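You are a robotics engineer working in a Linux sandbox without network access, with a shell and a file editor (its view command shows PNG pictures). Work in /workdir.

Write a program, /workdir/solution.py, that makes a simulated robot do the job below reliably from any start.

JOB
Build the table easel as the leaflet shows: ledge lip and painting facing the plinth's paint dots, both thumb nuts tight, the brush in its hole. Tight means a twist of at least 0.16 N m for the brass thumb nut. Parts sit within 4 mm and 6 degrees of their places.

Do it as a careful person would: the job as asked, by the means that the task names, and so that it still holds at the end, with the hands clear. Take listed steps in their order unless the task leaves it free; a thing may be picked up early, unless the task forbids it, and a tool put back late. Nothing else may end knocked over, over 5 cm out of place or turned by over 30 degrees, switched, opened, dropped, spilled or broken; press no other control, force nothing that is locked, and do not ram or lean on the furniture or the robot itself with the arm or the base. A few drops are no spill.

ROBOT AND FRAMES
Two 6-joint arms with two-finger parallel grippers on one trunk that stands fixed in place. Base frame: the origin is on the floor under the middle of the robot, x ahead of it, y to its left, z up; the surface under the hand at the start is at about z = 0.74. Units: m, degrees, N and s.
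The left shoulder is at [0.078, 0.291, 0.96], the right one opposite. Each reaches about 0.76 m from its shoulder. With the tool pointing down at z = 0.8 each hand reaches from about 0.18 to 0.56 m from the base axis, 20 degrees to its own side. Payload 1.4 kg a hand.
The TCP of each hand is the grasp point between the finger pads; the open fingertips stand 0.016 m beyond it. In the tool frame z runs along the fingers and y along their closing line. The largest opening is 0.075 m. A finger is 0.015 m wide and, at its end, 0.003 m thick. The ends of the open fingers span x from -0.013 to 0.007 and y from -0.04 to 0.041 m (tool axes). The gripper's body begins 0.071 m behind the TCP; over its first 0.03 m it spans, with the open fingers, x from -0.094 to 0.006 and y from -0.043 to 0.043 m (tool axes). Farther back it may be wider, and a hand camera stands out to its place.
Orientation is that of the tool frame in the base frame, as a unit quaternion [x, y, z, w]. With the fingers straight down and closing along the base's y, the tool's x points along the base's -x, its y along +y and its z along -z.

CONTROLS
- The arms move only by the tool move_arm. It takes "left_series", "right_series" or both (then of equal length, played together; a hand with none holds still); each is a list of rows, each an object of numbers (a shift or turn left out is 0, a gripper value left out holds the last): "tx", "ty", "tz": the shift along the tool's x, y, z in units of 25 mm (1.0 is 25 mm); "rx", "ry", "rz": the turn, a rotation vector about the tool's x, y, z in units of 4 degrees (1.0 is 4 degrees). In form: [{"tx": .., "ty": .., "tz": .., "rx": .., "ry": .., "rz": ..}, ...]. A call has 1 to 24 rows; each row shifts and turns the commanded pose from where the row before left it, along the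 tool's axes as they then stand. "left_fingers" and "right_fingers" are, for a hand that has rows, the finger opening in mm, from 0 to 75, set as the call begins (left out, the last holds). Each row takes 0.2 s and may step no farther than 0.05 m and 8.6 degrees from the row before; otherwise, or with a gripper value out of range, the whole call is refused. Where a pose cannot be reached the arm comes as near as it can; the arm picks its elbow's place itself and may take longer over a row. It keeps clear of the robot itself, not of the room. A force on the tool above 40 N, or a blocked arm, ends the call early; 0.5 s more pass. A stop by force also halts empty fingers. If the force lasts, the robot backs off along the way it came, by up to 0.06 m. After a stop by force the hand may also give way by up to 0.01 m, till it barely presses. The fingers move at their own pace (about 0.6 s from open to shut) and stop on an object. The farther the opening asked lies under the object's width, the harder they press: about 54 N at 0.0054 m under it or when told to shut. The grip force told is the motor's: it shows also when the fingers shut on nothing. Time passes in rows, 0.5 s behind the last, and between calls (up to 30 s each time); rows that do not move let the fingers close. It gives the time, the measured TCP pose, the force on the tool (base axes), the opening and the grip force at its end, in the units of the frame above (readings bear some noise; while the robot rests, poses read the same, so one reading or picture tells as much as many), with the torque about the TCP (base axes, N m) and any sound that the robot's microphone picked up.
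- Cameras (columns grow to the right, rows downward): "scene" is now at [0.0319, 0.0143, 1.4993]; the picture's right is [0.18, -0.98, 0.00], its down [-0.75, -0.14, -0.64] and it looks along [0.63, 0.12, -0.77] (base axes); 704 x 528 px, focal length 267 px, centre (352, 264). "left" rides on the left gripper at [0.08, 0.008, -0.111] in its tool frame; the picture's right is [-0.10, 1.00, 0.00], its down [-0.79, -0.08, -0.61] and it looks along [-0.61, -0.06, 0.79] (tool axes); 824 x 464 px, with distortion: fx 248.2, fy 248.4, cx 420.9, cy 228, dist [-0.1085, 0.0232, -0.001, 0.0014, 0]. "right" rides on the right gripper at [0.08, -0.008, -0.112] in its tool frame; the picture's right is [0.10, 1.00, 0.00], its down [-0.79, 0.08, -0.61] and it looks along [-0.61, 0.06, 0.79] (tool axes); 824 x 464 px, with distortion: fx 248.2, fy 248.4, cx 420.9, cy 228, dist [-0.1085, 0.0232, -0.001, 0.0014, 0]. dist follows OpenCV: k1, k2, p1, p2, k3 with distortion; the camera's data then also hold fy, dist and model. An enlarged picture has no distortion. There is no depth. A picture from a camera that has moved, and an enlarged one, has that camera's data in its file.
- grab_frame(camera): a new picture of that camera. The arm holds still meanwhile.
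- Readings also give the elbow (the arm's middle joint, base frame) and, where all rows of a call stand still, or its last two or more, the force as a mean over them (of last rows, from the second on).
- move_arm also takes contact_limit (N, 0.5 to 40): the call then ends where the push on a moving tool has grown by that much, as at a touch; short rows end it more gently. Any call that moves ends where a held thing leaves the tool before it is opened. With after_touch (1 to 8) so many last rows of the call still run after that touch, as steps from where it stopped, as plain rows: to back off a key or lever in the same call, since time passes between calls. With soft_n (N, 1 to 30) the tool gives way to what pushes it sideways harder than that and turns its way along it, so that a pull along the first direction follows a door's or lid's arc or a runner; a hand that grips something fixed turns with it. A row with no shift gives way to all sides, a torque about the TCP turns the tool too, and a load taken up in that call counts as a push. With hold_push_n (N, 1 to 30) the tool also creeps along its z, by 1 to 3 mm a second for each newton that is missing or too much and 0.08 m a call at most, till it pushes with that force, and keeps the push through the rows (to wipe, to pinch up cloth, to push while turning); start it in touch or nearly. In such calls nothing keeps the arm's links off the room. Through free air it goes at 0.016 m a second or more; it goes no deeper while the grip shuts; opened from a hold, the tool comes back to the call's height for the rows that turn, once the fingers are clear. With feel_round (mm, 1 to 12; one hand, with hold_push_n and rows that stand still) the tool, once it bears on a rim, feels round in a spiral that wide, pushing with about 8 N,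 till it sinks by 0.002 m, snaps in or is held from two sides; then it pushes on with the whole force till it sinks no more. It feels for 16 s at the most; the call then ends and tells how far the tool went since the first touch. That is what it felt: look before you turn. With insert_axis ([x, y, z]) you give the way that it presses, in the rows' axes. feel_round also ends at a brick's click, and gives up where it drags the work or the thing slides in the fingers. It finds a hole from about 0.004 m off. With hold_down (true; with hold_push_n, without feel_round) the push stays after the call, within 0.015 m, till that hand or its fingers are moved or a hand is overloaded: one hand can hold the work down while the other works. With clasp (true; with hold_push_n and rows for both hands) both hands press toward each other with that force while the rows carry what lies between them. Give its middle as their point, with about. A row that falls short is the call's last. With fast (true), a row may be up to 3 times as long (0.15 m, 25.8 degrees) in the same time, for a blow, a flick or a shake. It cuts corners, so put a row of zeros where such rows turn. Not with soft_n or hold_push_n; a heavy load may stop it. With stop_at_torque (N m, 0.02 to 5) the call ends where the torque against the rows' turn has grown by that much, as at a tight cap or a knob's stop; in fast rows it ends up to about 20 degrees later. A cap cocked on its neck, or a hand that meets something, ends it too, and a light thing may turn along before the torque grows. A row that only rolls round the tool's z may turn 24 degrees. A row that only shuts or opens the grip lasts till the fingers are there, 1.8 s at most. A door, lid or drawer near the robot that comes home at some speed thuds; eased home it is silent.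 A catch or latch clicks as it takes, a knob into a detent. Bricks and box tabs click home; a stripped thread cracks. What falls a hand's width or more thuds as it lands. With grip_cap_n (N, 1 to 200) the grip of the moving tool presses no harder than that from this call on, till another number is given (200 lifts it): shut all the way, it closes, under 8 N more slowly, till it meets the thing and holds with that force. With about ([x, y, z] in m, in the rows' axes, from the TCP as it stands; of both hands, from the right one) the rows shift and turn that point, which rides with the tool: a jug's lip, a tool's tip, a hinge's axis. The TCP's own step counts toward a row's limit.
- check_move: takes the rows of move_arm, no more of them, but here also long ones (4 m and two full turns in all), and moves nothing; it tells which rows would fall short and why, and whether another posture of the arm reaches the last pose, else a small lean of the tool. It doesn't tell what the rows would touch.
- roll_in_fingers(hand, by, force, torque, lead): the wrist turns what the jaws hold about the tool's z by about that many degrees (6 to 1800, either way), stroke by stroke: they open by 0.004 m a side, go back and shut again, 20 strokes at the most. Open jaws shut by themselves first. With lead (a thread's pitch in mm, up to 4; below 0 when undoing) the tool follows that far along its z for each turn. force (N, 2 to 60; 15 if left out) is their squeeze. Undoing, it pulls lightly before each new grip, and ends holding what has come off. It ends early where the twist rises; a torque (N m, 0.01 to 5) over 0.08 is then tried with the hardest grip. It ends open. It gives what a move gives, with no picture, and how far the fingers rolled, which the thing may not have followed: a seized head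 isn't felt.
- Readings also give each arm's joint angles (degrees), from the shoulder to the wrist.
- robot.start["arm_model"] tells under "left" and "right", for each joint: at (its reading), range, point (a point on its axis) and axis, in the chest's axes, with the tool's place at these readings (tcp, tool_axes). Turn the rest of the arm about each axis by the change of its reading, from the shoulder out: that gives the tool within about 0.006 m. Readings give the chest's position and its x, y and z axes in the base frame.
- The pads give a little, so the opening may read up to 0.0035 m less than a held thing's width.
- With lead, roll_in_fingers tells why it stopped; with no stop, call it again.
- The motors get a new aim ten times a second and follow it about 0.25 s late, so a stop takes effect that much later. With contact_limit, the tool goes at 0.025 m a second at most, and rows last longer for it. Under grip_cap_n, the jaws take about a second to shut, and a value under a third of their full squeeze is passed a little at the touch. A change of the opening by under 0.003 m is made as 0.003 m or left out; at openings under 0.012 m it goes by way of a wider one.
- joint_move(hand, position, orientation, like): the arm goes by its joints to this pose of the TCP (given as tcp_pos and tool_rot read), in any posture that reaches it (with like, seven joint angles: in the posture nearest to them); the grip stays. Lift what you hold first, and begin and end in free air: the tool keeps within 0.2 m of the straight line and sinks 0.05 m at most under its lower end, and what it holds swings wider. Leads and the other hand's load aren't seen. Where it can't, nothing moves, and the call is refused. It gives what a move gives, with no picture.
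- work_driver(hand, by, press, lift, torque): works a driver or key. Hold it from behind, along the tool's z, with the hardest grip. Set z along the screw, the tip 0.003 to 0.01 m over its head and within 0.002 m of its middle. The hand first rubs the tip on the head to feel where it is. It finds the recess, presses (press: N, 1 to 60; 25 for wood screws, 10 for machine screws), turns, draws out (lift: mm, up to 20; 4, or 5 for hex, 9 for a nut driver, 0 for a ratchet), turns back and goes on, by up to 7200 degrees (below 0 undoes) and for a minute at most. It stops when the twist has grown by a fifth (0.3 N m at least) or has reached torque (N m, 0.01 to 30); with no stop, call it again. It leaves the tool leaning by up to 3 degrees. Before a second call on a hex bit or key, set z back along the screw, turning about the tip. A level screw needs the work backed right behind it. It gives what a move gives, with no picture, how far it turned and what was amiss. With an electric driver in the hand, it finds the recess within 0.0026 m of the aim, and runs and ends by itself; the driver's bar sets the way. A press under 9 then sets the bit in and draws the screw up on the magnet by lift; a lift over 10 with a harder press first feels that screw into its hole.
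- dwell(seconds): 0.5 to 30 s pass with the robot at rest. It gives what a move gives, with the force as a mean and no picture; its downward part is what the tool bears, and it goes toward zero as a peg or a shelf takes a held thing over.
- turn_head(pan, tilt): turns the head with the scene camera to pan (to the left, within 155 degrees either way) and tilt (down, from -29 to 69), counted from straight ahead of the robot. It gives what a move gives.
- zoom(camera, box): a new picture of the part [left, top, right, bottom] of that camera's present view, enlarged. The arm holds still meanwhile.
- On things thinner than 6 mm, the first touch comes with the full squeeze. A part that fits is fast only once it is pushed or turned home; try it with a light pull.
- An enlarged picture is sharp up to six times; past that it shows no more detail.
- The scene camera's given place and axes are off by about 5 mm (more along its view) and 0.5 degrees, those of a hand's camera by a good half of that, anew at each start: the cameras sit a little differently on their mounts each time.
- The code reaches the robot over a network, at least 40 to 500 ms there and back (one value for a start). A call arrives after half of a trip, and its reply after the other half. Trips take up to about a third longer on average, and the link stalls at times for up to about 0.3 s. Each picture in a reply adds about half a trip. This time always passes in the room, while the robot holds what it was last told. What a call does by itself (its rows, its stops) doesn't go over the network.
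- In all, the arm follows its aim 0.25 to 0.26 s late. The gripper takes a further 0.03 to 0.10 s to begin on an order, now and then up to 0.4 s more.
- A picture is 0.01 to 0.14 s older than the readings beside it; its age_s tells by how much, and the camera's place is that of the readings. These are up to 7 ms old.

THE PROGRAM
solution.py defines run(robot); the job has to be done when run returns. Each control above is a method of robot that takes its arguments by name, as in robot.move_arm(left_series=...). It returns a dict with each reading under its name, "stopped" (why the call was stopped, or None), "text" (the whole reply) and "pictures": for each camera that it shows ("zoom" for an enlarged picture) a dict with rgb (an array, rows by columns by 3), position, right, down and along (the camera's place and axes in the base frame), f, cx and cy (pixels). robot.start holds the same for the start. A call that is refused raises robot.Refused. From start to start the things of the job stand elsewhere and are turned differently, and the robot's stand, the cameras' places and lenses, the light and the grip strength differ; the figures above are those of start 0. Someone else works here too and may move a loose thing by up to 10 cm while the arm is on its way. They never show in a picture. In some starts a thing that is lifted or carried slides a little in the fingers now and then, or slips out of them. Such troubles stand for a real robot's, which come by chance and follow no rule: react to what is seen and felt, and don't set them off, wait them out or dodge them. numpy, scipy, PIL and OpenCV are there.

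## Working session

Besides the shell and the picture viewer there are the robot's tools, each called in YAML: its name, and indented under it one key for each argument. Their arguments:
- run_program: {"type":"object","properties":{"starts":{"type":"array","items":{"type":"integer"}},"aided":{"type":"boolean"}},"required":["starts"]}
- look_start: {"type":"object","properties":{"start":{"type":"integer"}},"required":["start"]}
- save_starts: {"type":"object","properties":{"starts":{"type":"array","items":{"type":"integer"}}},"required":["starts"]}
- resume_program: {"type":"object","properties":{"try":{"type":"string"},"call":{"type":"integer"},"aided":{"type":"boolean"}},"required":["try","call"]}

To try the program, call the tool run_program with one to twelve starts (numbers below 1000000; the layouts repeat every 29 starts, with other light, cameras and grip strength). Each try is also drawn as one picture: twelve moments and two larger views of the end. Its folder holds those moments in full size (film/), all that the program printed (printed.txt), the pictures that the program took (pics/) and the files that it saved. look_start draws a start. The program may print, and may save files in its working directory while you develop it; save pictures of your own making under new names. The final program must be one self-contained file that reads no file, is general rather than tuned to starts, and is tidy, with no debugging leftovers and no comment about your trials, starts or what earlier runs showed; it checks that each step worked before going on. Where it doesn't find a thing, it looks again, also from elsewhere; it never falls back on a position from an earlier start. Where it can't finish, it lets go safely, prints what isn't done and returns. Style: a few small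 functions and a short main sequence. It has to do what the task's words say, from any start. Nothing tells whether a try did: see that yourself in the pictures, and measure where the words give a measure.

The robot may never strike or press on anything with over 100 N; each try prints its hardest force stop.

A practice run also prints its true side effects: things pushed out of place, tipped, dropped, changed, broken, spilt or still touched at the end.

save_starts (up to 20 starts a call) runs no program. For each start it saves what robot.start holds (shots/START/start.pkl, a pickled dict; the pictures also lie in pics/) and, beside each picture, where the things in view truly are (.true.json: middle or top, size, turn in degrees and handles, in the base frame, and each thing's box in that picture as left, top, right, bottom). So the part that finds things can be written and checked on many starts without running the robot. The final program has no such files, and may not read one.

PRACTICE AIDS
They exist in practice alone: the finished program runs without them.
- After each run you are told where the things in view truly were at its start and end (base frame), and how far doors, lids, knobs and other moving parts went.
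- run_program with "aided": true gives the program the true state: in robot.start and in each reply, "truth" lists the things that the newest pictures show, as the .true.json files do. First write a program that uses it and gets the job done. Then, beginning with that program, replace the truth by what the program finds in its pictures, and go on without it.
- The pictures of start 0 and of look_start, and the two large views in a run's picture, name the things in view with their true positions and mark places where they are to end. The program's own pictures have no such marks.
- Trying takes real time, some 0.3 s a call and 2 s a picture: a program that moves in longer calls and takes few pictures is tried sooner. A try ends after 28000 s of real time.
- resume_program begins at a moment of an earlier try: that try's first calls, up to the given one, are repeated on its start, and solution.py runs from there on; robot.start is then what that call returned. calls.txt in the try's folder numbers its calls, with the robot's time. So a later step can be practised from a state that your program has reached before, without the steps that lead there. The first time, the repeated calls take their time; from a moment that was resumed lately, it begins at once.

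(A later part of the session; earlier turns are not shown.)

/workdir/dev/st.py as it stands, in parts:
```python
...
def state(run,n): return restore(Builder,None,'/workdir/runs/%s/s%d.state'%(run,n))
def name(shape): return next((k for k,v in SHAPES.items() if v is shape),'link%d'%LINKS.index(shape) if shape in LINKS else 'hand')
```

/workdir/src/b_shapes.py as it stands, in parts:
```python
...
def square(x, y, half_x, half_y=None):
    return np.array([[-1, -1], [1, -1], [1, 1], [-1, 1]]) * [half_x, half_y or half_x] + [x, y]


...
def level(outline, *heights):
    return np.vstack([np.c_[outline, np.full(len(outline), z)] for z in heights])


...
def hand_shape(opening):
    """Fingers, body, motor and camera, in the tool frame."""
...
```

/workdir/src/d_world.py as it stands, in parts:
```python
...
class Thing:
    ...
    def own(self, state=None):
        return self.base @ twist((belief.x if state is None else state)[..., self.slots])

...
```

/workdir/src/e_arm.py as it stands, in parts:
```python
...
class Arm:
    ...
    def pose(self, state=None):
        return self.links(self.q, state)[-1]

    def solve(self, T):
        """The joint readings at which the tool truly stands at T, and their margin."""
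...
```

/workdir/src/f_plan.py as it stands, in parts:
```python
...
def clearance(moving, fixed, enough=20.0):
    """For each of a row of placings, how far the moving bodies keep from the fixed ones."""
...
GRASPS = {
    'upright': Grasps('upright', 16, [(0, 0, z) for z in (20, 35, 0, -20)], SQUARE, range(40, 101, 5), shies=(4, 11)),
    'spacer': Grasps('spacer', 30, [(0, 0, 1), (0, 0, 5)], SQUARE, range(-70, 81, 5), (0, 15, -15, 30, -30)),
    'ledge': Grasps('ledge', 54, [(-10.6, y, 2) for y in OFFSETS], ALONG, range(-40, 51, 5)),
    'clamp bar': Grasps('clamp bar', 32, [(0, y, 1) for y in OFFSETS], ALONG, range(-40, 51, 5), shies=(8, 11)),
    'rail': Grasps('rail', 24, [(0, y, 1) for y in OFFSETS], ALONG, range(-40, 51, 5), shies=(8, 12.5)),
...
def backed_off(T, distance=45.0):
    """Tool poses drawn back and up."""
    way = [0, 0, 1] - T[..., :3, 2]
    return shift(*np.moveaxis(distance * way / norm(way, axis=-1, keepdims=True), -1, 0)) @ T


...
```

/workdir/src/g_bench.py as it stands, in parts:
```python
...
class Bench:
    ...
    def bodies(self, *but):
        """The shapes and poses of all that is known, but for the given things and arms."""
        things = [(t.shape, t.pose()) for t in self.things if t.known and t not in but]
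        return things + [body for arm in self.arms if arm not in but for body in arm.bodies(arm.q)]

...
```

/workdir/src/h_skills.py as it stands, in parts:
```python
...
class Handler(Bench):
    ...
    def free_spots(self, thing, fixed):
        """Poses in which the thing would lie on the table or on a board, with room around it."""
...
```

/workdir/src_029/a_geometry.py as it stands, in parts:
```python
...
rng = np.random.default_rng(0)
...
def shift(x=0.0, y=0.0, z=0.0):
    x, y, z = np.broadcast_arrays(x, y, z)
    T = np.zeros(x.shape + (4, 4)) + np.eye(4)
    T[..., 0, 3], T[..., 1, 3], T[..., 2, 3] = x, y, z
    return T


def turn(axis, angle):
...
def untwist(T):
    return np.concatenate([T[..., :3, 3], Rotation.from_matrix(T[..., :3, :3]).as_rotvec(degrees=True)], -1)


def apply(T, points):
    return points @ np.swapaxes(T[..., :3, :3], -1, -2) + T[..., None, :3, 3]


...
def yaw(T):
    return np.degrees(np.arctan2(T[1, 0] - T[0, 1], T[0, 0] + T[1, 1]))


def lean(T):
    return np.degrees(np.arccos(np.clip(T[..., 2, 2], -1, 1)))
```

```bash
cd /workdir; cat dev/st.py dev/ds.py dev/mock.py dev/ed.py; ls runs | tail -14; ls runs/043_156 | head -30; grep -n "watch\|TROUBLE\|STEP\|PICKED" runs/043_156/log.txt | cut -c1-160 | head -60
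```

```text
# helpers: load src + restore a state offline
import sys,os,glob,pickle
sys.path.insert(0,'/workdir/dev')
os.chdir('/tmp')
exec(''.join(open(f).read() for f in sorted(glob.glob('/workdir/src/*.py'))))
def moves(run):
    out=[];f=open('/workdir/runs/'+run+'/moves.pkl','rb')
    try:
        while 1: out.append(pickle.load(f))
    except EOFError: return out
def fits(run):
    out=[];f=open('/workdir/runs/'+run+'/fits.pkl','rb')
    try:
        while 1: out.append(pickle.load(f))
    except EOFError: return out
def state(run,n): return restore(Builder,None,'/workdir/runs/%s/s%d.state'%(run,n))
def name(shape): return next((k for k,v in SHAPES.items() if v is shape),'link%d'%LINKS.index(shape) if shape in LINKS else 'hand')
from st import *
import st
from PIL import Image
def pics(run):
    ps=sorted(glob.glob('/workdir/runs/%s/pics/*.png'%run),key=lambda f:int(f.split('/')[-1].split('_')[0]))
    return [p for p in ps if not p.split('/')[-1].startswith('000')]
def view(run,no,pic,cam=None): return View({**pic,'rgb':np.array(Image.open(pics(run)[no-1]).convert('RGB'))},cam)
import json
def meta(run,no):
    j=json.load(open(pics(run)[no-1][:-3]+'json'));return j.get('camera',j)
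def sview(run,no,b):
    m=meta(run,no);return view(run,no,{k:m[k] for k in('f','cx','cy')},b.head)
def ax(T): return '%s ax %s'%(T[:3,3],T[:3,2]*10)
from p1 import *
import off,traceback
class Mock:
    class Refused(Exception): pass
    def __init__(s,S): s.start=S;s.t=0;s.w={'left':75,'right':75};s.turned=0
    def move_arm(s,**k):
        name='left' if 'left_series' in k else 'right';arm=s.job.arms[name=='right'];T=arm.aim;rows=k[name+'_series'];assert 0<len(rows)<=24
        y0=yaw(T@turn('y',180))
        for r in rows: T=T@twist(np.array([r.get(a,0) for a in ('tx','ty','tz','rx','ry','rz')])*([25]*3+[4]*3))
        s.t+=.2*len(rows)+.9;q=joint_angles(arm.side,T);q=q-LAG*np.tanh((q-arm.q)/2)*0;T=arm.shoulder@T
        f=k.get(name+'_fingers')
        if f==0 and sys._getframe(3).f_code.co_name!='fetch':
            t=min([t for t in s.job.parts if t.known],key=lambda t:t.shape.distance(apply(inv(t.pose()),(T@shift(z=8))[None,:3,3]))[0]);f=GRASPS[t.kind].width
        if f is not None: s.w[name]=f
        if s.w[name]==28 and not arm.held: s.turned+=(y0-yaw(T@turn('y',180))+90)%360-90
        return {'stopped':None,name+'_joint angles':list(np.insert(q,2,0)),name+'_tcp_pos':T[:3,3]/1000,name+'_tool_rot':Rotation.from_matrix(T[:3,:3]).as_quat(),name+'_width':s.w[name]/1000,name+'_grip_force':0,name+'_moment':[0,0,.06+max(0,s.turned-600)*.0075]}
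off.LAG[:]=0;off.STIFFNESS[:]=1e9
class B(Builder):
    def look(s,*a,**k): return None
    def observe(s,*a,**k): return 0.9
    def calibrate(s,a): belief.x[a.slots[9]]=float(os.environ.get('O4',0))
    def locate(s,t):
        if not hasattr(t,'real'): t.real=shift(450,s.plinth.pose()[1,3]-170,750)
        s.out('?'+t.kind);return t.put(t.real,np.zeros(6))
    def survey(s):
        s.park(*s.arms);belief.table_front=[T for k,T in s.W if k=='plinth'][0][0,3]-235
        for k,T in s.W:
            t=next((t for t in [s.plinth,s.room]+s.parts if t.kind==k and not t.known),None) or Thing(k)
            if k!='deck': t.put(T,np.zeros(6));t.real=T
            if t not in s.things and k!='deck': s.things.append(t)
    def out(s,x): s.line+=' '+x
    def pick(s,t,seat=None,d=True):
        c,a,g=s.choose(t,seat);s.out('%s:%s%.1f'%(t.kind[:2],a.name[0].upper(),c));return super().pick(t,seat)
    def set_down(s,a,*b,**k):
        t=a.held;super().set_down(a,*b,**k);t.real=t.pose();s.out('down(%d,%d)'%tuple(t.pose()[:2,3]))
    def fetch(s,t):
        a=[x.aim for x in s.arms];r=off.Arm.line;L=[]
        def ln(self,T,*a,**k): L.append((self.pose()[:3,3],T[:3,3]));return r(self,T,*a,**k)
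        off.Arm.line=ln
        try: super().fetch(t)
        finally:
            off.Arm.line=r
            if len(L)>1: d=L[-2][1]-L[-2][0];t.real=shift(*d[:2]*(1-8/norm(d)))@t.real;s.out('fetch(%d,%d)'%tuple(d[:2]))
    def watch(s,*a,**k):
        r=super().watch(*a,**k)
        if not r: s.out('NOWATCH')
        return r
    def plan_strokes(s,c):
        r=super().plan_strokes(c);s.robot.turned=0;s.out('[%s %d %d]'%(r[0].name[0],r[1],np.ptp(r[2])));return r
    def attempt(s,step,*a,tries=7):
        def st(*a):
            try: return step(*a)
            except Trouble as e: s.out('<%s>'%e);raise
        return super().attempt(st,*a,tries=4)
for n in map(int,sys.argv[1:]):
    S,W=layout(n);belief.__init__();r=Mock(S);t0=time.process_time()
    def mk(robot):
        j=r.job=B(robot);j.W=W;j.line='';return j
    off.Builder=mk
    try: off.run(r)
    except Exception: traceback.print_exc()
    print(n,[T for k,T in W if k=='plinth'][0][:2,3],r.job.line,'| %ds cpu %d'%(r.t,time.process_time()-t0),flush=True)
def sub(f,a,b,n=1):
    f='/workdir/src/'+f;s=open(f).read(); assert a in s,(f,a); open(f,'w').write(s.replace(a,b,n))
def span(f,a,b,new):
    f='/workdir/src/'+f;s=open(f).read();i=s.index(a);j=s.index(b,i) if b else len(s);open(f,'w').write(s[:i]+new+s[j:])
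042_start57
042_start84
043_start145
043_start146
043_start148
043_start149
043_start150
043_start154
043_start155
043_start156
043_start157
043_start159
043_start160
043_start161ls: cannot access 'runs/043_156': No such file or directory
grep: runs/043_156/log.txt: No such file or directory
```

```bash
cd /workdir; ls runs/043_start156 | grep -v jpg | head -30; grep -n "watch\|TROUBLE\|STEP\|PICKED" runs/043_start156/log.txt | cut -c1-160 | head -40; cat dev/p1.py dev/off.py | head -40; cat dev/n6.py
```

```text
calls.txt
film
film.png
fits.pkl
log.txt
moves.pkl
pics
printed.txt
s1.state
s2.state
s3.state
s4.state
s5.state
s6.state
s7.state
solution.py
1:[0 0s] STEP 0 survey [] cpu 1
30:[20 6s] STEP 1 g [] cpu 24
42:[49 92s] STEP 2 g [] cpu 26
54:[79 150s] STEP 3 g [] cpu 28
57:[80 150s] STEP 4 fit ['upright'] cpu 28
67:[89 165s] PICKED upright right w 15.1 [-0.1 4.3 20.8]
70:[94 180s]   watch left True [294.7 506.6 932.3]
102:[119 213s] STEP 5 fit ['upright', 2] cpu 33
108:[133 241s] PICKED upright right w 15.1 [0.1 2.7 21.1]
112:[136 248s]   watch left False [162.8 405.9 1096.7]
180:[187 355s] TROUBLE the upright does not go in ['run', 'attempt', 'fit', 'insert', 'enter']
182:[189 357s] TROUBLE there is no room to set the upright down ['run', 'attempt', 'recover', 'set_down']
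184:[190 357s] TROUBLE there is no room to set the upright down ['run', 'attempt', 'recover', 'set_down']
186:[191 357s] TROUBLE there is no room to set the upright down ['run', 'attempt', 'recover', 'set_down']
188:[192 357s] TROUBLE there is no room to set the upright down ['run', 'attempt', 'recover', 'set_down']
190:[193 357s] TROUBLE there is no room to set the upright down ['run', 'attempt', 'recover', 'set_down']
192:[194 357s] TROUBLE there is no room to set the upright down ['run', 'attempt', 'recover', 'set_down']
193:[194 357s] TROUBLE there is no room to set the upright down ['<module>', 'run', 'main', 'run', 'attempt']
194:[194 357s] STEP 6 recover [] cpu 39
196:[195 357s] TROUBLE there is no room to set the upright down ['run', 'attempt', 'recover', 'set_down']
200:[203 377s] STEP 7 clear_away [] cpu 40
from off import *
class R: pass
def layout(s):
    S=pickle.load(open(f'../shots/{s}/start.pkl','rb'));ts=[]
    for f in glob.glob(f'../shots/{s}/pics/*.true.json'):
        d=json.load(open(f));ts+=d if isinstance(d,list) else d['things']
    tr=[]
    for t in truth(ts):
        if not any(t[0]==u[0] and norm(t[1][:3,3]-u[1][:3,3])<3 for u in tr): tr.append(t)
    W=[[k,T] for k,T,t in tr]
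    g=lambda k:[T for a,T in W if a==k]
    if not g('plinth'): W.append(['plinth',shift(425,95,766)])
    for w in W:
        if w[0]=='upright': w[1]=shift(*w[1][:3,3])@turn('z',yaw(g('upright board')[0]) if g('upright board') else 0)@turn('x',90)
    P=g('plinth')[0]
    W+=[['room',shift(P[0,3],P[1,3],740)],['deck',np.eye(4)]]
    if not g('leaflet'): W.append(['leaflet',shift(P[0,3]+310,P[1,3],740)])
    return S,W
STEPS=[('upright',shift(25,85,80),40),('upright',shift(25,-85,80),40),('spacer',shift(25,85,12),190),('spacer',shift(25,-85,12),190),('ledge',shift(25,0,32),166),('canvas',shift(25,0,84),20),('clamp bar',shift(25,0,136),62),('rail',shift(25,0,166),30),('nut',shift(25,85,178.5),20),('nut',shift(25,-85,178.5),20),('brush',shift(-45,-85,44.5),35)]
SYM={'upright':range(0,360,90),'spacer':range(0,360,90),'clamp bar':(0,180),'rail':(0,180),'nut':range(0,360,30),'brush':range(0,360,30)}
if __name__=='__main__':
  X=float(sys.argv[1])
  for s in map(int,sys.argv[2:]):
    S,W=layout(s);belief.__init__();r=R();r.start=S;arms=[Arm(r,h) for h in('left','right')]
    pl=[w for w in W if w[0]=='plinth'][0];line='%d (%d %d)'%(s,*pl[1][:2,3]);pl[1]=shift(min(X,pl[1][0,3]),pl[1][1,3],766);t0=time.time()
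    loose=[w for w in W if w[0] in GRASPS]
    for k,G,above in STEPS:
        c=[w for w in loose if w[0]==k]
        if not c: line+=' | %s -'%k[:3];W.append([k,pl[1]@G]);continue
        w=max(c,key=lambda w:w[1][1,3]-w[1][0,3]*.3);loose=[v for v in loose if v is not w]
        fixed=[(SHAPES[a],T) for a,T in W if T is not w[1]];best=(np.inf,);pk=pc=''
        for a in arms:
            c1=pick_costs(a,k,w[1],fixed)
            if np.isfinite(c1).any(): pk+=a.name[0]
            for y in SYM.get(k,[0]):
                c2,low=place_costs(a,k,pl[1]@G@turn('z',y),above,fixed,np.isfinite(c1))
                i=np.argmin(c1+c2)
                if (c1+c2)[i]<best[0]: best=((c1+c2)[i],a.name[0],low[i],GRASPS[k].taken[i])
        if np.isfinite(best[0]): line+=' | %s %s%.1f'%(k[:3],best[1],best[0])+(' h%.0f'%best[2] if best[2] else '')
        else:
from ds import *
runs=[r for r in sorted(os.listdir('/workdir/runs')) if r[:3] in sys.argv[1].split(',')]
for run in runs:
    s=int(run.split('start')[1]);b=state(run,1)
    tr=[x for f in glob.glob('/workdir/shots/%d/pics/*.true.json'%(s%29)) for x in json.load(open(f))['things']]
    small=[t for t in b.parts if t.kind in('spacer','nut')];old=[t.pose() if t.known else None for t in small]
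    for t in small: t.lose()
    vs=[sview(run,n,b) for n in(1,2,3,4)];line=''
    for t in small:
        sc=st._se(t,vs,WHOLE_TABLE,620,b.screens(t),0.5)
        c=np.array([x['centre'] for x in tr if t.kind in x['name']]+[[0,0,0]])*1000
        p=t.pose()[:3,3];e=min([norm(p-x) for x in c]+[norm(p-o[:3,3]) for o in old if o is not None])
        line+=' | %s %.2f'%(t.kind[:2],sc)+(' (%d %d %d) t%d e%d'%(*p,lean(t.pose()),e) if t.known else ' -')
    print(s,s%29,line,flush=True)
```

```bash
cd /workdir/dev; export OMP_NUM_THREADS=1 OPENBLAS_NUM_THREADS=1; cat > v1.py <<'E'
from st import *
# how many viewpoints are usable for the second upright, per layout
for run in ['043_start156','043_start145','043_start159','043_start149','042_start55']:
    b=state(run,5)
    P=b.plinth.pose()
    for y in (85,-85):
      for z in (0,160):
        pts=apply(P,level(square(25,y,8),z-5,z-12,z+20))
        for arm in b.arms:
            t=time.process_time()
            azimuth, slope, far, roll, up, aside = rng.uniform([0, 105, 170, 0, 14, -25], [360, 170, 420, 360, 28, 25], (5000, 6)).T
            cameras = (shift(*pts.mean(0)) @ turn('z', azimuth) @ turn('y', slope) @ shift(z=-far) @ turn('z', roll) @ turn('x', -up) @ turn('y', aside))
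            q, room = arm.solve(cameras @ inv(arm.mount)); t1=time.process_time()
            u=np.flatnonzero(room>8)
            c=clearance(arm.bodies(q[u[:300]]), b.bodies(arm), 50.0)
            print(run,P[:2,3],y,z,arm.name,len(u),(c>45).sum(),(c>30).sum(),'%.2f %.2f'%(t1-t,time.process_time()-t1))
E
python3 v1.py
```

```text
043_start156 [371.8 193.8] 85 0 left 980 28 37 0.02 0.19
043_start156 [371.8 193.8] 85 0 right 278 113 157 0.02 0.14
043_start156 [371.8 193.8] 85 160 left 401 86 131 0.02 0.10
043_start156 [371.8 193.8] 85 160 right 166 141 156 0.01 0.04
043_start156 [371.8 193.8] -85 0 left 957 1 3 0.02 0.16
043_start156 [371.8 193.8] -85 0 right 560 155 206 0.02 0.12
043_start156 [371.8 193.8] -85 160 left 506 28 47 0.02 0.10
043_start156 [371.8 193.8] -85 160 right 406 283 294 0.02 0.05
043_start145 [347.6 146.3] 85 0 left 910 67 99 0.02 0.15
043_start145 [347.6 146.3] 85 0 right 328 10 45 0.02 0.13
043_start145 [347.6 146.3] 85 160 left 332 153 180 0.02 0.08
043_start145 [347.6 146.3] 85 160 right 223 92 130 0.01 0.06
043_start145 [347.6 146.3] -85 0 left 875 15 26 0.02 0.16
043_start145 [347.6 146.3] -85 0 right 654 100 133 0.02 0.11
043_start145 [347.6 146.3] -85 160 left 475 51 88 0.02 0.10
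043_start145 [347.6 146.3] -85 160 right 365 202 262 0.02 0.06
043_start159 [349.8 42.4] 85 0 left 889 27 43 0.02 0.18
043_start159 [349.8 42.4] 85 0 right 559 96 129 0.02 0.13
043_start159 [349.8 42.4] 85 160 left 430 119 170 0.02 0.09
043_start159 [349.8 42.4] 85 160 right 332 237 271 0.01 0.05
043_start159 [349.8 42.4] -85 0 left 779 1 2 0.02 0.15
043_start159 [349.8 42.4] -85 0 right 826 160 209 0.02 0.11
043_start159 [349.8 42.4] -85 160 left 481 50 69 0.02 0.09
043_start159 [349.8 42.4] -85 160 right 416 290 297 0.02 0.04
043_start149 [348.8 144.2] 85 0 left 637 65 97 0.02 0.15
043_start149 [348.8 144.2] 85 0 right 367 22 55 0.02 0.13
043_start149 [348.8 144.2] 85 160 left 269 127 152 0.02 0.08
043_start149 [348.8 144.2] 85 160 right 236 133 168 0.01 0.06
043_start149 [348.8 144.2] -85 0 left 700 13 19 0.02 0.17
043_start149 [348.8 144.2] -85 0 right 702 84 114 0.02 0.12
043_start149 [348.8 144.2] -85 160 left 357 41 68 0.02 0.11
043_start149 [348.8 144.2] -85 160 right 426 246 280 0.02 0.05
042_start55 [356.0 49.4] 85 0 left 943 6 14 0.02 0.14
042_start55 [356.0 49.4] 85 0 right 553 99 140 0.02 0.10
042_start55 [356.0 49.4] 85 160 left 421 9 22 0.02 0.09
042_start55 [356.0 49.4] 85 160 right 349 246 283 0.02 0.04
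042_start55 [356.0 49.4] -85 0 left 761 1 3 0.02 0.12
042_start55 [356.0 49.4] -85 0 right 811 157 210 0.02 0.08
042_start55 [356.0 49.4] -85 160 left 427 0 2 0.02 0.09
042_start55 [356.0 49.4] -85 160 right 422 288 296 0.02 0.03
```

```bash
cd /workdir/dev; export OMP_NUM_THREADS=1 OPENBLAS_NUM_THREADS=1; cat > v1.py <<'E'
from st import *
for run in ['043_start156','043_start159','042_start55']:
    b=state(run,5)
    P=b.plinth.pose()
    for y in (85,-85):
      for z in (0,160):
        pts=apply(P,level(square(25,y,8),z-5,z-12,z+20))
        for arm in b.arms[:1]:
            azimuth, slope, far, roll, up, aside = rng.uniform([0, 105, 170, 0, 14, -25], [360, 170, 420, 360, 28, 25], (5000, 6)).T
            cameras = (shift(*pts.mean(0)) @ turn('z', azimuth) @ turn('y', slope) @ shift(z=-far) @ turn('z', roll) @ turn('x', -up) @ turn('y', aside))
            q, room = arm.solve(cameras @ inv(arm.mount))
            u=np.flatnonzero(room>8)[:300]
            mv=arm.bodies(q[u])
            print(run,y,z,[(name(s),int((clearance(mv,[(s,T)],50.)<45).sum())) for s,T in b.bodies(arm) if (clearance(mv,[(s,T)],50.)<45).sum()>30], [t.pose()[:3,3] for t in b.parts if t.seat is not None])
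E
python3 v1.py
```

```text
043_start156 85 0 [('plinth', 91), ('deck', 46), ('canvas', 40), ('clamp bar', 38), ('rail', 35), ('upright', 204), ('room', 57), ('bar board', 38), ('link1', 120), ('link2', 157), ('hand', 213)] [array([397.1, 279.0, 848.9])]
043_start156 85 160 [('upright', 117), ('link1', 119), ('link2', 134), ('hand', 176)] [array([397.1, 279.0, 848.9])]
043_start156 -85 0 [('plinth', 101), ('deck', 53), ('upright', 148), ('room', 55), ('link1', 195), ('link2', 233), ('hand', 282)] [array([397.1, 279.0, 848.9])]
043_start156 -85 160 [('upright', 59), ('link0', 37), ('link1', 207), ('link2', 242), ('hand', 253)] [array([397.1, 279.0, 848.9])]
043_start159 85 0 [('plinth', 91), ('deck', 54), ('canvas', 37), ('clamp bar', 71), ('ledge', 51), ('rail', 38), ('upright', 212), ('room', 60), ('bar board', 54), ('link1', 73), ('link2', 112), ('hand', 199)] [array([373.7, 127.9, 849.1])]
043_start159 85 160 [('upright', 100), ('link1', 62), ('link2', 68), ('hand', 128)] [array([373.7, 127.9, 849.1])]
043_start159 -85 0 [('plinth', 93), ('deck', 65), ('upright', 169), ('room', 36), ('link1', 185), ('link2', 233), ('hand', 294)] [array([373.7, 127.9, 849.1])]
043_start159 -85 160 [('upright', 71), ('link1', 184), ('link2', 212), ('hand', 246)] [array([373.7, 127.9, 849.1])]
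042_start55 85 0 [('plinth', 99), ('deck', 73), ('clamp bar', 34), ('ledge', 51), ('upright', 213), ('room', 62), ('bar board', 48), ('link1', 191), ('link2', 224), ('hand', 261)] [array([379.6, 134.9, 849.3])]
042_start55 85 160 [('upright', 105), ('link1', 243), ('link2', 262), ('hand', 287)] [array([379.6, 134.9, 849.3])]
042_start55 -85 0 [('plinth', 92), ('deck', 69), ('upright', 178), ('room', 35), ('link0', 42), ('link1', 258), ('link2', 283), ('hand', 293)] [array([379.6, 134.9, 849.3])]
042_start55 -85 160 [('upright', 70), ('link0', 76), ('link1', 285), ('link2', 290), ('hand', 272)] [array([379.6, 134.9, 849.3])]
```

```bash
cd /workdir/dev; export OMP_NUM_THREADS=1 OPENBLAS_NUM_THREADS=1; cat > v2.py <<'E'
from st import *
b=state('043_start156',6)
arm=b.arms[1];thing=arm.held;print(thing.kind,untwist(inv(thing.own())), lean(inv(thing.own())))
fixed=b.bodies(thing,*b.arms)
for s,T in fixed: print(name(s),T[:3,3],yaw(T))
t=time.process_time();spots=b.free_spots(thing,fixed);print(len(spots),time.process_time()-t)
tools=spots@inv(thing.own())
print(np.c_[spots[:,:3,3],lean(tools),arm.solve(tools)[1]][:40])
E
python3 v2.py; sed -n 108,181p ../runs/043_start156/log.txt | cut -c1-170
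```

```text
upright [0.0 7.4 23.0 102.6 101.3 -40.6] 136.67479154529866
plinth [371.6 193.6 766.0] 0.0868101038825321
deck [0.0 0.0 0.0] 0.0
canvas [481.0 493.3 798.1] -0.19913394810040774
brush [469.9 -165.4 815.7] 54.83924459566047
clamp bar [325.2 533.6 764.2] 176.29606599643895
ledge [264.9 493.7 763.3] 0.055856461731419026
rail [406.2 494.9 760.3] 0.1524117707787195
upright [396.7 278.8 848.9] -179.94989996266713
spacer [401.3 -124.2 760.6] 89.92915981524625
spacer [363.5 46.1 752.8] 160.0708264282992
nut [627.6 -61.7 747.9] -138.0140740806584
nut [554.9 -129.8 747.9] 14.662493744307072
room [368.5 196.4 740.0] 0.016730366167649554
bar board [480.8 495.5 740.0] -0.12395104269928331
upright board [469.6 -165.8 740.0] -0.008932894721561092
leaflet [658.6 253.1 740.0] 1.0376348116602112
137 0.1540369909999999
[[304.0 -303.8 748.0 133.3 -41.3]
 [250.3 242.8 748.0 133.3 -28.3]
 [227.4 200.0 748.0 133.3 -26.1]
 [453.6 -364.2 748.0 133.3 -23.0]
 [578.0 645.9 748.0 133.3 -26.7]
 [586.9 -371.1 748.0 133.3 -22.7]
 [501.6 -300.6 748.0 133.3 -25.5]
 [335.8 -348.3 748.0 133.3 -11.5]
 [422.8 -421.2 748.0 133.3 -61.5]
 [569.6 -361.5 748.0 133.3 -31.5]
 [597.9 643.6 748.0 133.3 -33.5]
 [592.3 -256.8 748.0 133.3 -41.8]
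 [386.7 -342.8 748.0 133.3 -32.2]
 [411.4 -288.7 748.0 133.3 -53.8]
 [537.7 -292.7 748.0 133.3 -26.8]
 [510.8 -315.0 748.0 133.3 -19.0]
 [453.1 -388.4 748.0 133.3 -26.4]
 [525.2 -323.1 748.0 133.3 6.0]
 [504.6 -356.0 748.0 133.3 12.1]
 [544.6 -349.7 748.0 133.3 -26.8]
 [363.4 -389.1 748.0 133.3 -38.3]
 [500.4 -358.1 748.0 133.3 -24.9]
 [597.2 632.0 748.0 133.3 -14.4]
 [559.8 -290.4 748.0 133.3 -56.4]
 [337.1 -366.4 748.0 133.3 12.1]
 [488.4 -264.5 748.0 133.3 -54.7]
 [561.6 -278.5 748.0 133.3 -14.4]
 [474.9 -374.7 748.0 133.3 -18.1]
 [410.5 -316.8 748.0 133.3 -22.3]
 [312.6 -295.6 748.0 133.3 -0.1]
 [528.1 -303.8 748.0 133.3 -9.5]
 [513.6 -262.1 748.0 133.3 -53.7]
 [262.8 -359.8 748.0 133.3 25.0]
 [212.7 182.4 748.0 133.3 -26.2]
 [410.4 -365.7 748.0 133.3 -26.0]
 [469.5 -340.2 748.0 133.3 -22.0]
 [423.4 -361.9 748.0 133.3 -5.2]
 [383.4 -401.5 748.0 133.3 -51.1]
 [508.8 -337.1 748.0 133.3 -17.1]
 [377.2 -312.2 748.0 133.3 -60.6]]
[133 241s] PICKED upright right w 15.1 [0.1 2.7 21.1]
[134 241s]   obs plinth scene v60 OK 0.90 [-0.5 -0.4 -0.1 -0.0 0.1 -0.0] -> [371.3 193.5 766.0]
[136 248s]   obs upright right v61 FAIL 0.45 [1.5 -0.4 -0.2 -1.1 -0.2 0.0] -> [394.3 105.9 881.0]
[136 248s]   obs upright right v61 OK 0.86 [13.5 -0.4 0.0 -1.1 -23.5 0.3] -> [403.4 105.7 883.8]
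[136 248s]   watch left False [162.8 405.9 1096.7]
[137 248s]   obs plinth right v62 OK 1.00 [0.2 0.5 0.2 0.0 -0.0 0.0] -> [371.4 193.5 766.0]
[137 248s]   obs upright right v62 OK 0.87 [4.5 -0.3 -2.5 -0.0 -0.3 -0.2] -> [404.8 105.4 882.9]
[137 248s]   inspect upright 1 [47.1 -6.4 41.5] [-22.1 1.9 0.2]
[140 255s]   settle 2 [0.1 0.5 0.3] [-0.0 0.2 -0.3] droop [1.6 0.2 0.9 0.1 -0.1 -0.2]
[141 255s]   obs plinth right v63 OK 1.00 [0.8 -0.1 -0.3 0.0 0.0 0.0] -> [371.5 193.5 766.0]
[141 255s]   obs upright right v63 OK 0.90 [2.4 -0.1 -0.7 -0.1 0.7 -0.0] -> [396.7 109.1 874.4]
[141 255s]   inspect upright 1 [-0.4 0.2 25.4] [0.3 0.2 0.2]
[142 258s]   press [10] {} -> [2.1 -0.6 24.4] [-0.8 0.3 0.2] [-0.7, 1.7, 7.2]
[143 263s]   rub [24.4 4.0] -> [-1.6 3.0 25.9] [0.0 -0.2 0.6] [2.5, 2.5, 2.7]
[144 266s]   press [10] {} -> [0.7 1.2 24.6] [-0.3 0.1 0.3] [-0.2, 1.2, 6.8]
[145 266s]   obs plinth right v64 OK 1.00 [1.6 -1.0 -0.8 -0.1 0.1 -0.3] -> [371.8 193.4 766.0]
[145 266s]   obs upright right v64 OK 0.94 [2.2 0.1 -0.9 -0.1 0.8 0.4] -> [396.3 110.8 873.8]
[145 266s]   inspect upright 1 [-0.3 2.4 24.8] [-0.1 0.0 0.6]
[147 270s]   settle 2 [-0.4 0.3 0.6] [-0.1 -0.1 -0.1] droop [2.1 -0.7 0.3 0.1 -0.1 -0.3]
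[148 270s]   obs plinth right v65 OK 1.00 [0.4 -0.1 0.1 -0.0 0.1 0.0] -> [371.9 193.4 766.0]
[148 270s]   obs upright right v65 OK 0.92 [1.7 0.0 -1.0 0.0 0.4 -0.0] -> [396.6 108.8 874.3]
[148 270s]   inspect upright 1 [-0.4 0.4 25.3] [0.0 -0.0 0.1]
[149 273s]   press [10] {} -> [1.2 0.7 24.4] [-0.7 -0.3 0.1] [-1.6, 0.4, 7.7]
[150 279s]   rub [24.4 4.0] -> [-0.5 2.4 25.4] [-0.2 -0.2 0.3] [1.3, 3.9, 2.9]
[151 281s]   press [10] {} -> [1.9 0.9 24.2] [-0.9 -0.0 0.1] [-0.5, 2.2, 7.7]
[152 281s]   obs plinth right v66 OK 0.99 [0.5 -0.2 -0.6 -0.0 0.1 -0.1] -> [372.0 193.3 766.0]
[152 281s]   obs upright right v66 OK 0.95 [1.4 0.0 -0.8 0.1 0.5 -0.1] -> [397.3 109.5 873.4]
[152 281s]   inspect upright 1 [1.5 1.2 24.4] [-0.6 -0.0 0.2]
[153 284s]   settle 1 [-0.3 -0.0 0.4] [0.1 -0.3 -0.1] droop [2.3 -0.7 0.1 0.2 0.1 -0.3]
[154 284s]   obs plinth right v67 OK 1.00 [0.2 0.3 0.3 0.1 -0.0 0.1] -> [372.0 193.4 766.0]
[154 284s]   obs upright right v67 OK 0.92 [1.3 0.0 -0.4 0.0 0.5 -0.0] -> [396.9 108.2 874.1]
[154 284s]   inspect upright 1 [0.1 -0.5 25.1] [-0.2 0.1 -0.0]
[155 287s]   press [10] {} -> [1.3 -0.3 24.4] [-0.5 -0.0 0.4] [-0.8, 1.5, 8.9]
[156 292s]   rub [24.4 5.0] -> [0.6 1.8 25.2] [-0.2 -0.4 0.2] [0.6, 2.6, 2.9]
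[157 294s]   press [10] {} -> [3.4 0.8 24.2] [-0.8 -0.3 0.0] [-1.3, 2.1, 8.7]
[158 294s]   obs plinth right v68 OK 0.99 [0.3 0.3 -0.4 0.1 0.0 -0.1] -> [372.1 193.5 766.0]
[158 294s]   obs upright right v68 OK 0.95 [0.9 0.0 -0.9 0.1 0.2 0.0] -> [399.1 108.7 873.2]
[158 294s]   inspect upright 1 [3.2 0.7 24.2] [-0.6 -0.3 0.1]
[161 301s]   settle 3 [0.4 0.3 0.1] [0.0 -0.0 -0.1] droop [0.9 -0.6 -0.1 0.3 0.0 -0.2]
[162 301s]   obs plinth right v69 OK 1.00 [-0.2 0.2 0.2 0.1 0.0 0.2] -> [372.0 193.6 766.0]
[162 301s]   obs upright right v69 OK 0.89 [1.1 0.0 -0.4 0.0 0.3 -0.1] -> [397.6 108.7 873.9]
[162 301s]   inspect upright 1 [0.5 0.0 24.9] [0.0 0.1 -0.1]
[163 304s]   press [10] {} -> [1.2 -0.4 23.9] [-0.7 -0.1 0.1] [-0.5, 2.2, 8.1]
[164 310s]   rub [23.9 6.0] -> [0.1 2.4 24.9] [-0.2 -0.1 0.0] [1.8, 3.7, 3.2]
[165 312s]   press [10] {} -> [2.9 1.0 23.9] [-1.0 -0.3 -0.0] [-0.3, 2.0, 8.7]
[166 312s]   obs plinth right v70 OK 0.99 [0.5 -0.6 -0.8 -0.1 0.2 -0.2] -> [372.1 193.5 766.0]
[166 312s]   obs upright right v70 OK 0.90 [0.8 0.0 -0.8 0.1 0.4 0.1] -> [398.1 109.5 873.4]
[166 312s]   inspect upright 1 [2.3 1.7 24.4] [-0.7 -0.4 0.1]
[171 323s]   settle 5 [-0.1 1.7 0.1] [-0.2 -0.1 0.1] droop [2.5 -1.4 0.0 -0.0 0.0 -0.3]
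[172 323s]   obs plinth right v71 OK 1.00 [0.2 0.1 0.2 -0.0 -0.1 0.1] -> [372.3 193.5 766.0]
[172 323s]   obs upright right v71 OK 0.89 [0.8 0.0 -0.6 0.1 0.1 0.0] -> [397.0 110.3 873.8]
[172 323s]   inspect upright 1 [-0.3 2.2 24.8] [-0.0 -0.3 0.0]
[174 328s]   settle 2 [-0.1 -0.4 -0.0] [-0.0 0.1 -0.3] droop [2.2 -1.7 0.1 -0.0 -0.2 -0.4]
[175 328s]   obs plinth right v72 OK 1.00 [0.5 -0.3 0.3 -0.0 0.0 0.0] -> [372.5 193.4 766.0]
[175 328s]   obs upright right v72 OK 0.91 [0.7 0.0 -0.3 0.1 0.0 -0.0] -> [397.1 108.2 873.8]
[175 328s]   inspect upright 1 [-0.7 -0.5 24.8] [0.1 0.2 0.2]
[176 330s]   press [10] {} -> [0.4 -0.6 23.7] [-0.9 0.2 0.3] [-0.9, 1.7, 8.1]
[177 336s]   rub [23.7 4.0] -> [-0.2 0.8 25.0] [-0.1 -0.1 0.1] [1.2, 2.2, 1.6]
[178 338s]   press [10] {} -> [1.9 -0.2 23.6] [-0.7 0.1 -0.1] [-0.9, 0.9, 7.5]
[179 338s]   obs plinth right v73 OK 0.99 [-0.3 0.3 -0.8 -0.0 0.1 -0.1] -> [372.4 193.6 766.0]
[179 338s]   obs upright right v73 OK 0.94 [0.5 -0.0 -0.5 0.1 0.2 -0.0] -> [398.7 108.3 873.1]
[179 338s]   inspect upright 1 [2.2 -0.3 24.1] [-0.5 0.0 -0.1]
[182 345s]   settle 3 [0.3 -0.4 0.1] [0.0 -0.2 -0.1] droop [1.4 -0.4 -0.2 0.2 0.2 -0.2]
[183 345s]   obs plinth right v74 OK 0.98 [0.7 -0.1 0.5 0.0 -0.1 0.0] -> [372.6 193.5 766.0]
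[183 345s]   obs upright right v74 OK 0.89 [0.6 -0.0 -0.4 0.1 0.0 -0.0] -> [397.6 108.3 873.7]
[183 345s]   inspect upright 1 [0.0 -0.4 24.7] [-0.1 0.1 -0.0]
[184 348s]   press [10] {} -> [0.7 0.1 23.7] [-0.6 0.1 0.3] [-0.9, 1.0, 8.5]
[185 353s]   rub [23.7 8.0] -> [-3.8 5.7 24.6] [0.5 -0.7 0.5] [1.4, 2.9, 3.3]
[186 355s]   press [10] {} -> [-1.2 4.2 23.8] [-0.1 -0.6 0.4] [-1.2, 2.3, 8.2]
[187 355s]   obs plinth right v75 OK 1.00 [-0.3 -0.3 -0.7 0.1 0.1 -0.0] -> [372.5 193.5 766.0]
[187 355s]   obs upright right v75 OK 0.89 [0.5 0.0 -0.6 0.0 0.3 -0.0] -> [396.5 111.7 873.2]
[187 355s]   inspect upright 1 [-1.1 4.4 24.2] [0.0 -0.7 0.4]
[187 355s] TROUBLE the upright does not go in ['run', 'attempt', 'fit', 'insert', 'enter']
[189 357s]   obs plinth scene v76 OK 0.89 [-0.9 0.1 -0.0 -0.0 0.0 0.1] -> [371.6 193.6 766.0]
```

```bash
cd /workdir/dev; export OMP_NUM_THREADS=1 OPENBLAS_NUM_THREADS=1; cat >> v2.py <<'E'
gaps = np.maximum(0, 1.5 + apply(spots, thing.shape.corners)[..., 2].min(1) - apply(tools, hand_shape(GRASPS[thing.kind].width).corners)[..., 2].min(1))
print(gaps[:5]);tools=shift(z=gaps)@tools
q,room=arm.solve(tools);ok=room>2
print(ok.sum(), [(arm.solve(T)[1][ok]>2).sum() for T in (backed_off(tools),shift(z=35)@tools)])
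for s,T in fixed: print(name(s),[ (name(m[0]),(clearance([m],[(s,T)],5.)<.5).sum()) for m in arm.bodies(q[ok],30)])
E
python3 v2.py | tail -18
```

```text
[15.2 15.2 15.2 15.2 15.2]
16 [np.int64(11), np.int64(12)]
plinth [('link0', np.int64(0)), ('link1', np.int64(0)), ('link2', np.int64(0)), ('hand', np.int64(0))]
deck [('link0', np.int64(0)), ('link1', np.int64(1)), ('link2', np.int64(1)), ('hand', np.int64(1))]
canvas [('link0', np.int64(0)), ('link1', np.int64(0)), ('link2', np.int64(0)), ('hand', np.int64(0))]
brush [('link0', np.int64(0)), ('link1', np.int64(0)), ('link2', np.int64(0)), ('hand', np.int64(0))]
clamp bar [('link0', np.int64(0)), ('link1', np.int64(0)), ('link2', np.int64(0)), ('hand', np.int64(0))]
ledge [('link0', np.int64(0)), ('link1', np.int64(0)), ('link2', np.int64(0)), ('hand', np.int64(0))]
rail [('link0', np.int64(0)), ('link1', np.int64(0)), ('link2', np.int64(0)), ('hand', np.int64(0))]
upright [('link0', np.int64(0)), ('link1', np.int64(0)), ('link2', np.int64(0)), ('hand', np.int64(0))]
spacer [('link0', np.int64(0)), ('link1', np.int64(0)), ('link2', np.int64(0)), ('hand', np.int64(0))]
spacer [('link0', np.int64(0)), ('link1', np.int64(0)), ('link2', np.int64(0)), ('hand', np.int64(0))]
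nut [('link0', np.int64(0)), ('link1', np.int64(0)), ('link2', np.int64(0)), ('hand', np.int64(0))]
nut [('link0', np.int64(0)), ('link1', np.int64(0)), ('link2', np.int64(0)), ('hand', np.int64(0))]
room [('link0', np.int64(4)), ('link1', np.int64(7)), ('link2', np.int64(7)), ('hand', np.int64(7))]
bar board [('link0', np.int64(0)), ('link1', np.int64(0)), ('link2', np.int64(0)), ('hand', np.int64(0))]
upright board [('link0', np.int64(0)), ('link1', np.int64(0)), ('link2', np.int64(0)), ('hand', np.int64(3))]
leaflet [('link0', np.int64(0)), ('link1', np.int64(0)), ('link2', np.int64(0)), ('hand', np.int64(0))]
```

```bash
cd /workdir; for r in 145 146 148 149 150 154 155 157 159 160 161; do echo "== $r"; grep -A14 "DROP \(nut\|clamp\|ledge\)" runs/043_start$r/log.txt | grep "DROP\|search\|obs \(nut\|clamp\|ledge\)\|PICKED" | cut -c1-150; done
```

```text
== 145
[107 208s] DROP nut [324.7 1.8 781.8 -0.2 0.5 -94.4]
== 146
[304 529s] DROP ledge [370.4 304.1 816.3 1.0 1.2 -1.0]
[309 534s]   search ledge left v131 0.66 [370.1 307.5 765.0 0.4 1.1 -0.9]
[310 534s]   search ledge left v132 0.70 [370.3 307.4 765.0 0.4 0.1 -0.9]
[313 540s]   obs ledge left v133 OK 0.77 [0.3 1.8 0.2 -0.3 -0.1 0.2] -> [370.5 309.1 765.1]
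[315 542s]   obs ledge left v134 OK 0.77 [-0.1 -0.5 -0.3 -0.2 0.3 -0.2] -> [370.4 308.9 764.9]
[319 548s]   obs ledge left v135 OK 0.68 [-0.3 -1.0 -0.6 -0.3 0.4 -0.1] -> [368.4 308.3 799.4]
[319 548s] PICKED ledge left w 53.6 [-10.5 2.8 9.6]
[322 554s]   obs ledge left v137 OK 0.66 [-0.1 0.7 -0.2 -0.3 0.2 0.1] -> [379.0 -2.2 974.5]
[633 1123s] DROP nut [642.7 -237.8 813.3 4.3 2.4 125.1]
[638 1129s]   search nut right v241 0.73 [575.8 -247.3 756.6 1.8 -0.7 136.6]
[639 1129s]   search nut right v242 0.79 [575.5 -247.0 756.8 0.5 1.2 37.8]
[642 1138s]   obs nut right v243 OK 0.64 [-0.6 1.0 4.1 0.1 0.6 -0.0] -> [574.7 -246.4 758.2]
[642 1138s]   search nut right v243 0.61 [574.7 -246.4 758.2 0.8 1.5 37.8]
[644 1141s]   obs nut right v244 OK 0.67 [1.0 -2.3 1.9 0.2 0.1 -0.1] -> [575.2 -247.2 757.9]
[644 1141s]   search nut right v244 0.63 [575.2 -247.2 757.9 0.6 1.5 37.8]
[651 1154s]   obs nut right v245 OK 0.70 [0.3 0.6 1.6 -0.1 0.1 0.1] -> [573.3 -247.4 787.1]
[651 1154s] PICKED nut right w 26.4 [1.1 4.9 9.3]
[654 1161s]   obs nut right v247 OK 0.75 [-0.3 0.1 -1.8 0.3 1.2 0.0] -> [375.3 78.8 972.2]
== 148
[422 748s] DROP clamp bar [436.3 239.8 884.0 8.9 4.6 152.1]
[427 754s]   search clamp bar left v179 0.70 [433.7 236.1 762.3 6.5 -0.1 -23.7]
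[428 754s]   search clamp bar left v180 0.66 [433.6 236.4 762.3 6.9 0.7 -23.6]
[432 764s]   obs clamp bar left v181 OK 0.85 [-0.5 -2.3 0.9 -0.3 0.9 0.2] -> [433.2 234.6 763.3]
[434 767s]   obs clamp bar left v182 OK 0.83 [-0.4 -1.9 0.0 -0.1 0.0 -0.1] -> [433.1 233.8 763.5]
[438 773s]   obs clamp bar left v183 OK 0.70 [-0.4 -0.6 -0.4 -0.4 0.1 -0.3] -> [431.9 234.1 797.6]
[438 773s] PICKED clamp bar left w 31.2 [-0.1 33.8 8.8]
[443 779s]   search clamp bar left v185 0.59 [491.5 313.9 777.5 0.0 -3.9 7.0]
[674 1162s] DROP nut [490.3 -105.6 964.6 2.7 -1.1 -125.1]
[679 1167s]   search nut right v293 0.78 [541.5 -95.5 746.4 15.1 11.4 93.4]
[680 1167s]   search nut right v294 0.67 [543.2 -95.2 744.8 12.3 15.9 118.2]
[683 1174s]   obs nut right v295 OK 0.56 [-1.4 4.8 -2.2 -1.3 0.1 0.3] -> [541.1 -92.0 745.2]
[683 1174s]   search nut right v295 0.58 [541.1 -92.0 745.2 12.1 16.9 118.2]
[685 1178s]   obs nut right v296 OK 0.57 [2.6 1.9 -3.9 -0.5 -0.8 0.1] -> [542.1 -91.4 744.0]
[685 1178s]   search nut right v296 0.58 [542.1 -91.4 744.0 11.6 17.0 118.2]
== 149
[625 980s] DROP nut [262.1 -151.4 803.7 -0.1 1.5 0.1]
[630 985s]   search nut left v271 0.84 [262.7 -152.2 757.5 -8.9 -6.0 123.3]
[631 985s]   search nut left v272 0.76 [262.7 -152.1 758.0 10.9 -6.6 -152.1]
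[636 1002s]   obs nut right v273 OK 0.85 [1.2 -1.3 -0.6 -1.6 0.3 0.9] -> [619.8 -209.9 750.8]
[638 1004s]   obs nut right v274 OK 0.90 [0.6 0.3 -0.6 -0.7 -0.3 -0.8] -> [620.1 -209.8 750.5]
[642 1010s]   obs nut right v275 OK 0.96 [-0.0 0.4 0.5 -0.7 0.3 -0.0] -> [617.8 -210.8 777.9]
[642 1010s] PICKED nut right w 26.0 [-1.6 -1.1 11.9]
== 150
[334 588s] DROP clamp bar [469.1 229.0 932.7 -8.0 3.5 140.0]
[339 593s]   search clamp bar left v137 0.67 [463.6 209.0 770.4 6.1 -3.6 -21.9]
[340 593s]   search clamp bar left v138 0.66 [464.5 210.1 768.1 6.1 -7.5 -22.1]
[344 603s]   obs clamp bar left v139 OK 0.53 [-1.2 -4.7 0.1 0.5 -6.8 -1.4] -> [464.1 207.8 768.5]
[344 603s]   search clamp bar left v139 0.51 [464.1 207.8 768.5 7.0 -13.5 -23.0]
[346 606s]   obs clamp bar left v140 OK 0.87 [-0.7 -1.6 -1.9 -0.3 -0.5 0.2] -> [464.0 207.5 768.0]
[352 615s]   search clamp bar left v141 0.53 [469.9 216.5 772.7 6.2 -4.9 -9.3]
[353 615s]   search clamp bar left v142 0.52 [469.9 216.5 772.7 6.2 -4.9 -9.3]
[353 615s]   search clamp bar left v141 0.48 None
== 154
[451 691s] DROP nut [540.8 -101.4 879.4 66.3 23.5 -163.0]
[456 696s]   search nut right v208 0.82 [586.5 -86.2 747.6 3.7 0.8 -79.4]
[457 696s]   search nut right v209 0.89 [584.0 -87.2 751.7 2.4 -74.7 -160.1]
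[460 702s]   obs nut right v210 OK 0.81 [0.0 -0.6 0.7 0.2 -0.2 -0.0] -> [646.7 -84.7 747.8]
[462 705s]   obs nut right v211 OK 0.87 [-2.1 2.3 1.1 -0.1 -0.2 0.1] -> [645.5 -84.3 748.6]
[469 716s]   obs nut right v212 OK 0.92 [0.4 -0.3 0.2 0.1 -0.4 -0.0] -> [643.7 -84.7 778.9]
[469 716s] PICKED nut right w 26.9 [5.0 4.7 9.7]
== 155
[435 771s] DROP clamp bar [450.7 208.0 1094.8 -30.5 -1.9 93.3]
[440 776s]   search clamp bar left v186 0.51 [471.7 174.3 748.4 -0.4 -0.1 85.4]
[441 776s]   search clamp bar left v187 0.53 [471.7 174.3 748.4 -0.4 -0.1 85.4]
[441 776s]   search clamp bar left v186 0.26 None
[443 781s]   search clamp bar scene v188 0.87 [470.7 174.7 748.2 -0.2 0.2 86.1]
[444 781s]   search clamp bar scene v189 0.87 [470.8 174.7 748.0 -0.4 0.3 86.1]
[447 789s]   obs clamp bar left v190 OK 0.74 [0.1 0.1 0.1 0.2 -0.1 -0.1] -> [470.8 174.8 748.0]
[449 791s]   obs clamp bar left v191 OK 0.80 [0.2 1.2 0.2 0.1 -0.1 0.1] -> [470.9 175.3 747.9]
[453 797s]   obs clamp bar left v192 OK 0.81 [0.4 0.6 0.8 0.4 0.3 0.2] -> [467.5 176.9 779.9]
[453 797s] PICKED clamp bar left w 31.1 [-0.3 3.3 11.3]
[714 1292s] DROP nut [424.3 113.7 986.0 0.5 -4.6 65.3]
[719 1297s]   search nut right v268 0.00 None
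[721 1302s]   search nut scene v269 0.31 None
[725 1302s]   search nut scene v270 0.47 None
[727 1310s]   search nut left v274 0.47 None
[729 1314s]   search nut left v275 0.87 [492.2 167.8 753.9 74.7 -51.2 -57.2]
[730 1314s]   search nut left v276 0.90 [492.2 167.4 755.2 80.2 -50.0 -52.9]
[734 1332s]   obs nut left v277 OK 0.83 [2.8 -0.1 -0.5 1.0 0.4 0.4] -> [494.2 167.2 753.9]
== 157
[289 470s] DROP ledge [401.1 124.1 991.2 -3.9 -6.4 1.3]
[294 474s]   search ledge left v113 0.70 [373.2 103.3 790.1 7.6 26.3 -177.6]
[295 474s]   search ledge left v114 0.54 [373.2 103.3 790.1 7.6 26.3 -177.6]
[295 474s]   search ledge left v113 0.68 [503.5 161.4 748.6 0.6 1.3 -2.6]
[296 474s]   search ledge left v115 0.62 [503.5 161.4 748.6 0.6 1.3 -2.6]
[296 474s]   search ledge left v113 0.48 None
[298 483s]   search ledge scene v116 0.93 [504.2 161.5 747.8 3.0 0.5 -1.5]
[299 483s]   search ledge scene v117 0.84 [504.0 161.4 747.8 2.8 -0.1 -1.6]
[302 491s]   obs ledge left v118 OK 0.70 [-2.6 -0.2 4.2 -0.4 0.2 -0.5] -> [501.2 161.1 751.2]
[302 491s]   search ledge left v118 0.57 [501.2 161.1 751.2 2.4 0.1 -2.1]
[304 494s]   obs ledge left v119 OK 0.75 [0.6 1.8 0.9 -0.3 0.1 0.3] -> [501.3 161.8 751.4]
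[502 766s] DROP nut [432.6 -100.9 956.5 -23.8 -21.6 31.6]
[507 770s]   search nut left v207 0.70 [442.9 -113.3 759.1 14.6 -27.9 -64.3]
[508 770s]   search nut left v208 0.58 [442.9 -113.3 759.1 14.6 -27.9 -64.3]
[508 770s]   search nut left v207 0.00 None
[510 778s]   search nut scene v209 0.74 [437.5 -110.1 759.5 15.6 9.4 77.5]
[511 778s]   search nut scene v210 0.47 [437.5 -110.1 759.5 15.6 9.4 77.5]
[511 778s]   search nut scene v209 0.00 None
[515 778s]   search nut scene v211 0.72 [440.0 -110.7 755.2 13.2 10.5 81.0]
[516 778s]   search nut scene v215 0.58 [440.0 -110.7 755.2 13.2 10.5 81.0]
[516 778s]   search nut scene v211 0.55 [593.4 -210.1 751.7 32.8 36.3 89.8]
[517 778s]   search nut scene v216 0.00 [593.4 -210.1 751.7 32.8 36.3 89.8]
[517 778s]   search nut scene v211 0.50 None
[519 792s]   search nut right v217 0.72 [436.3 -110.7 755.4 0.9 -0.6 52.9]
== 159
== 160
[509 948s] DROP nut [481.0 -110.5 811.3 12.8 -6.3 -35.7]
[514 953s]   search nut right v231 0.79 [512.2 -90.4 745.0 -21.7 0.7 -50.8]
[515 953s]   search nut right v232 0.61 [512.2 -90.4 745.0 -21.7 0.7 -50.8]
[518 964s]   obs nut right v233 OK 0.81 [0.1 -1.1 2.1 -1.2 0.5 -0.2] -> [657.5 -292.1 749.1]
[520 967s]   obs nut right v234 OK 0.79 [0.2 0.1 0.5 -0.4 0.1 -0.1] -> [657.4 -292.0 749.2]
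[529 985s]   obs nut right v235 OK 0.81 [0.7 -0.5 0.1 -1.3 -0.8 0.0] -> [655.1 -292.1 776.6]
[529 985s] PICKED nut right w 26.7 [5.2 3.1 9.8]
== 161
[521 787s] DROP nut [444.5 201.7 1067.7 -33.8 -0.3 125.8]
[526 792s]   search nut left v231 0.00 None
[528 795s]   search nut scene v232 0.68 [446.7 192.9 747.5 2.8 18.2 107.0]
[529 795s]   search nut scene v233 0.67 [446.4 192.8 747.2 -11.2 -8.8 -127.5]
[532 804s]   obs nut left v234 OK 0.64 [-1.4 -0.6 0.7 1.6 -0.3 -0.1] -> [445.2 192.1 748.4]
[532 804s]   search nut left v234 0.69 [445.2 192.1 748.4 -11.0 -8.2 -127.6]
[534 808s]   obs nut left v235 OK 0.59 [-0.1 -0.1 0.0 1.6 -0.4 -0.1] -> [445.1 192.1 748.5]
[534 808s]   search nut left v235 0.71 [446.0 193.6 746.7 0.9 -4.5 82.9]
```

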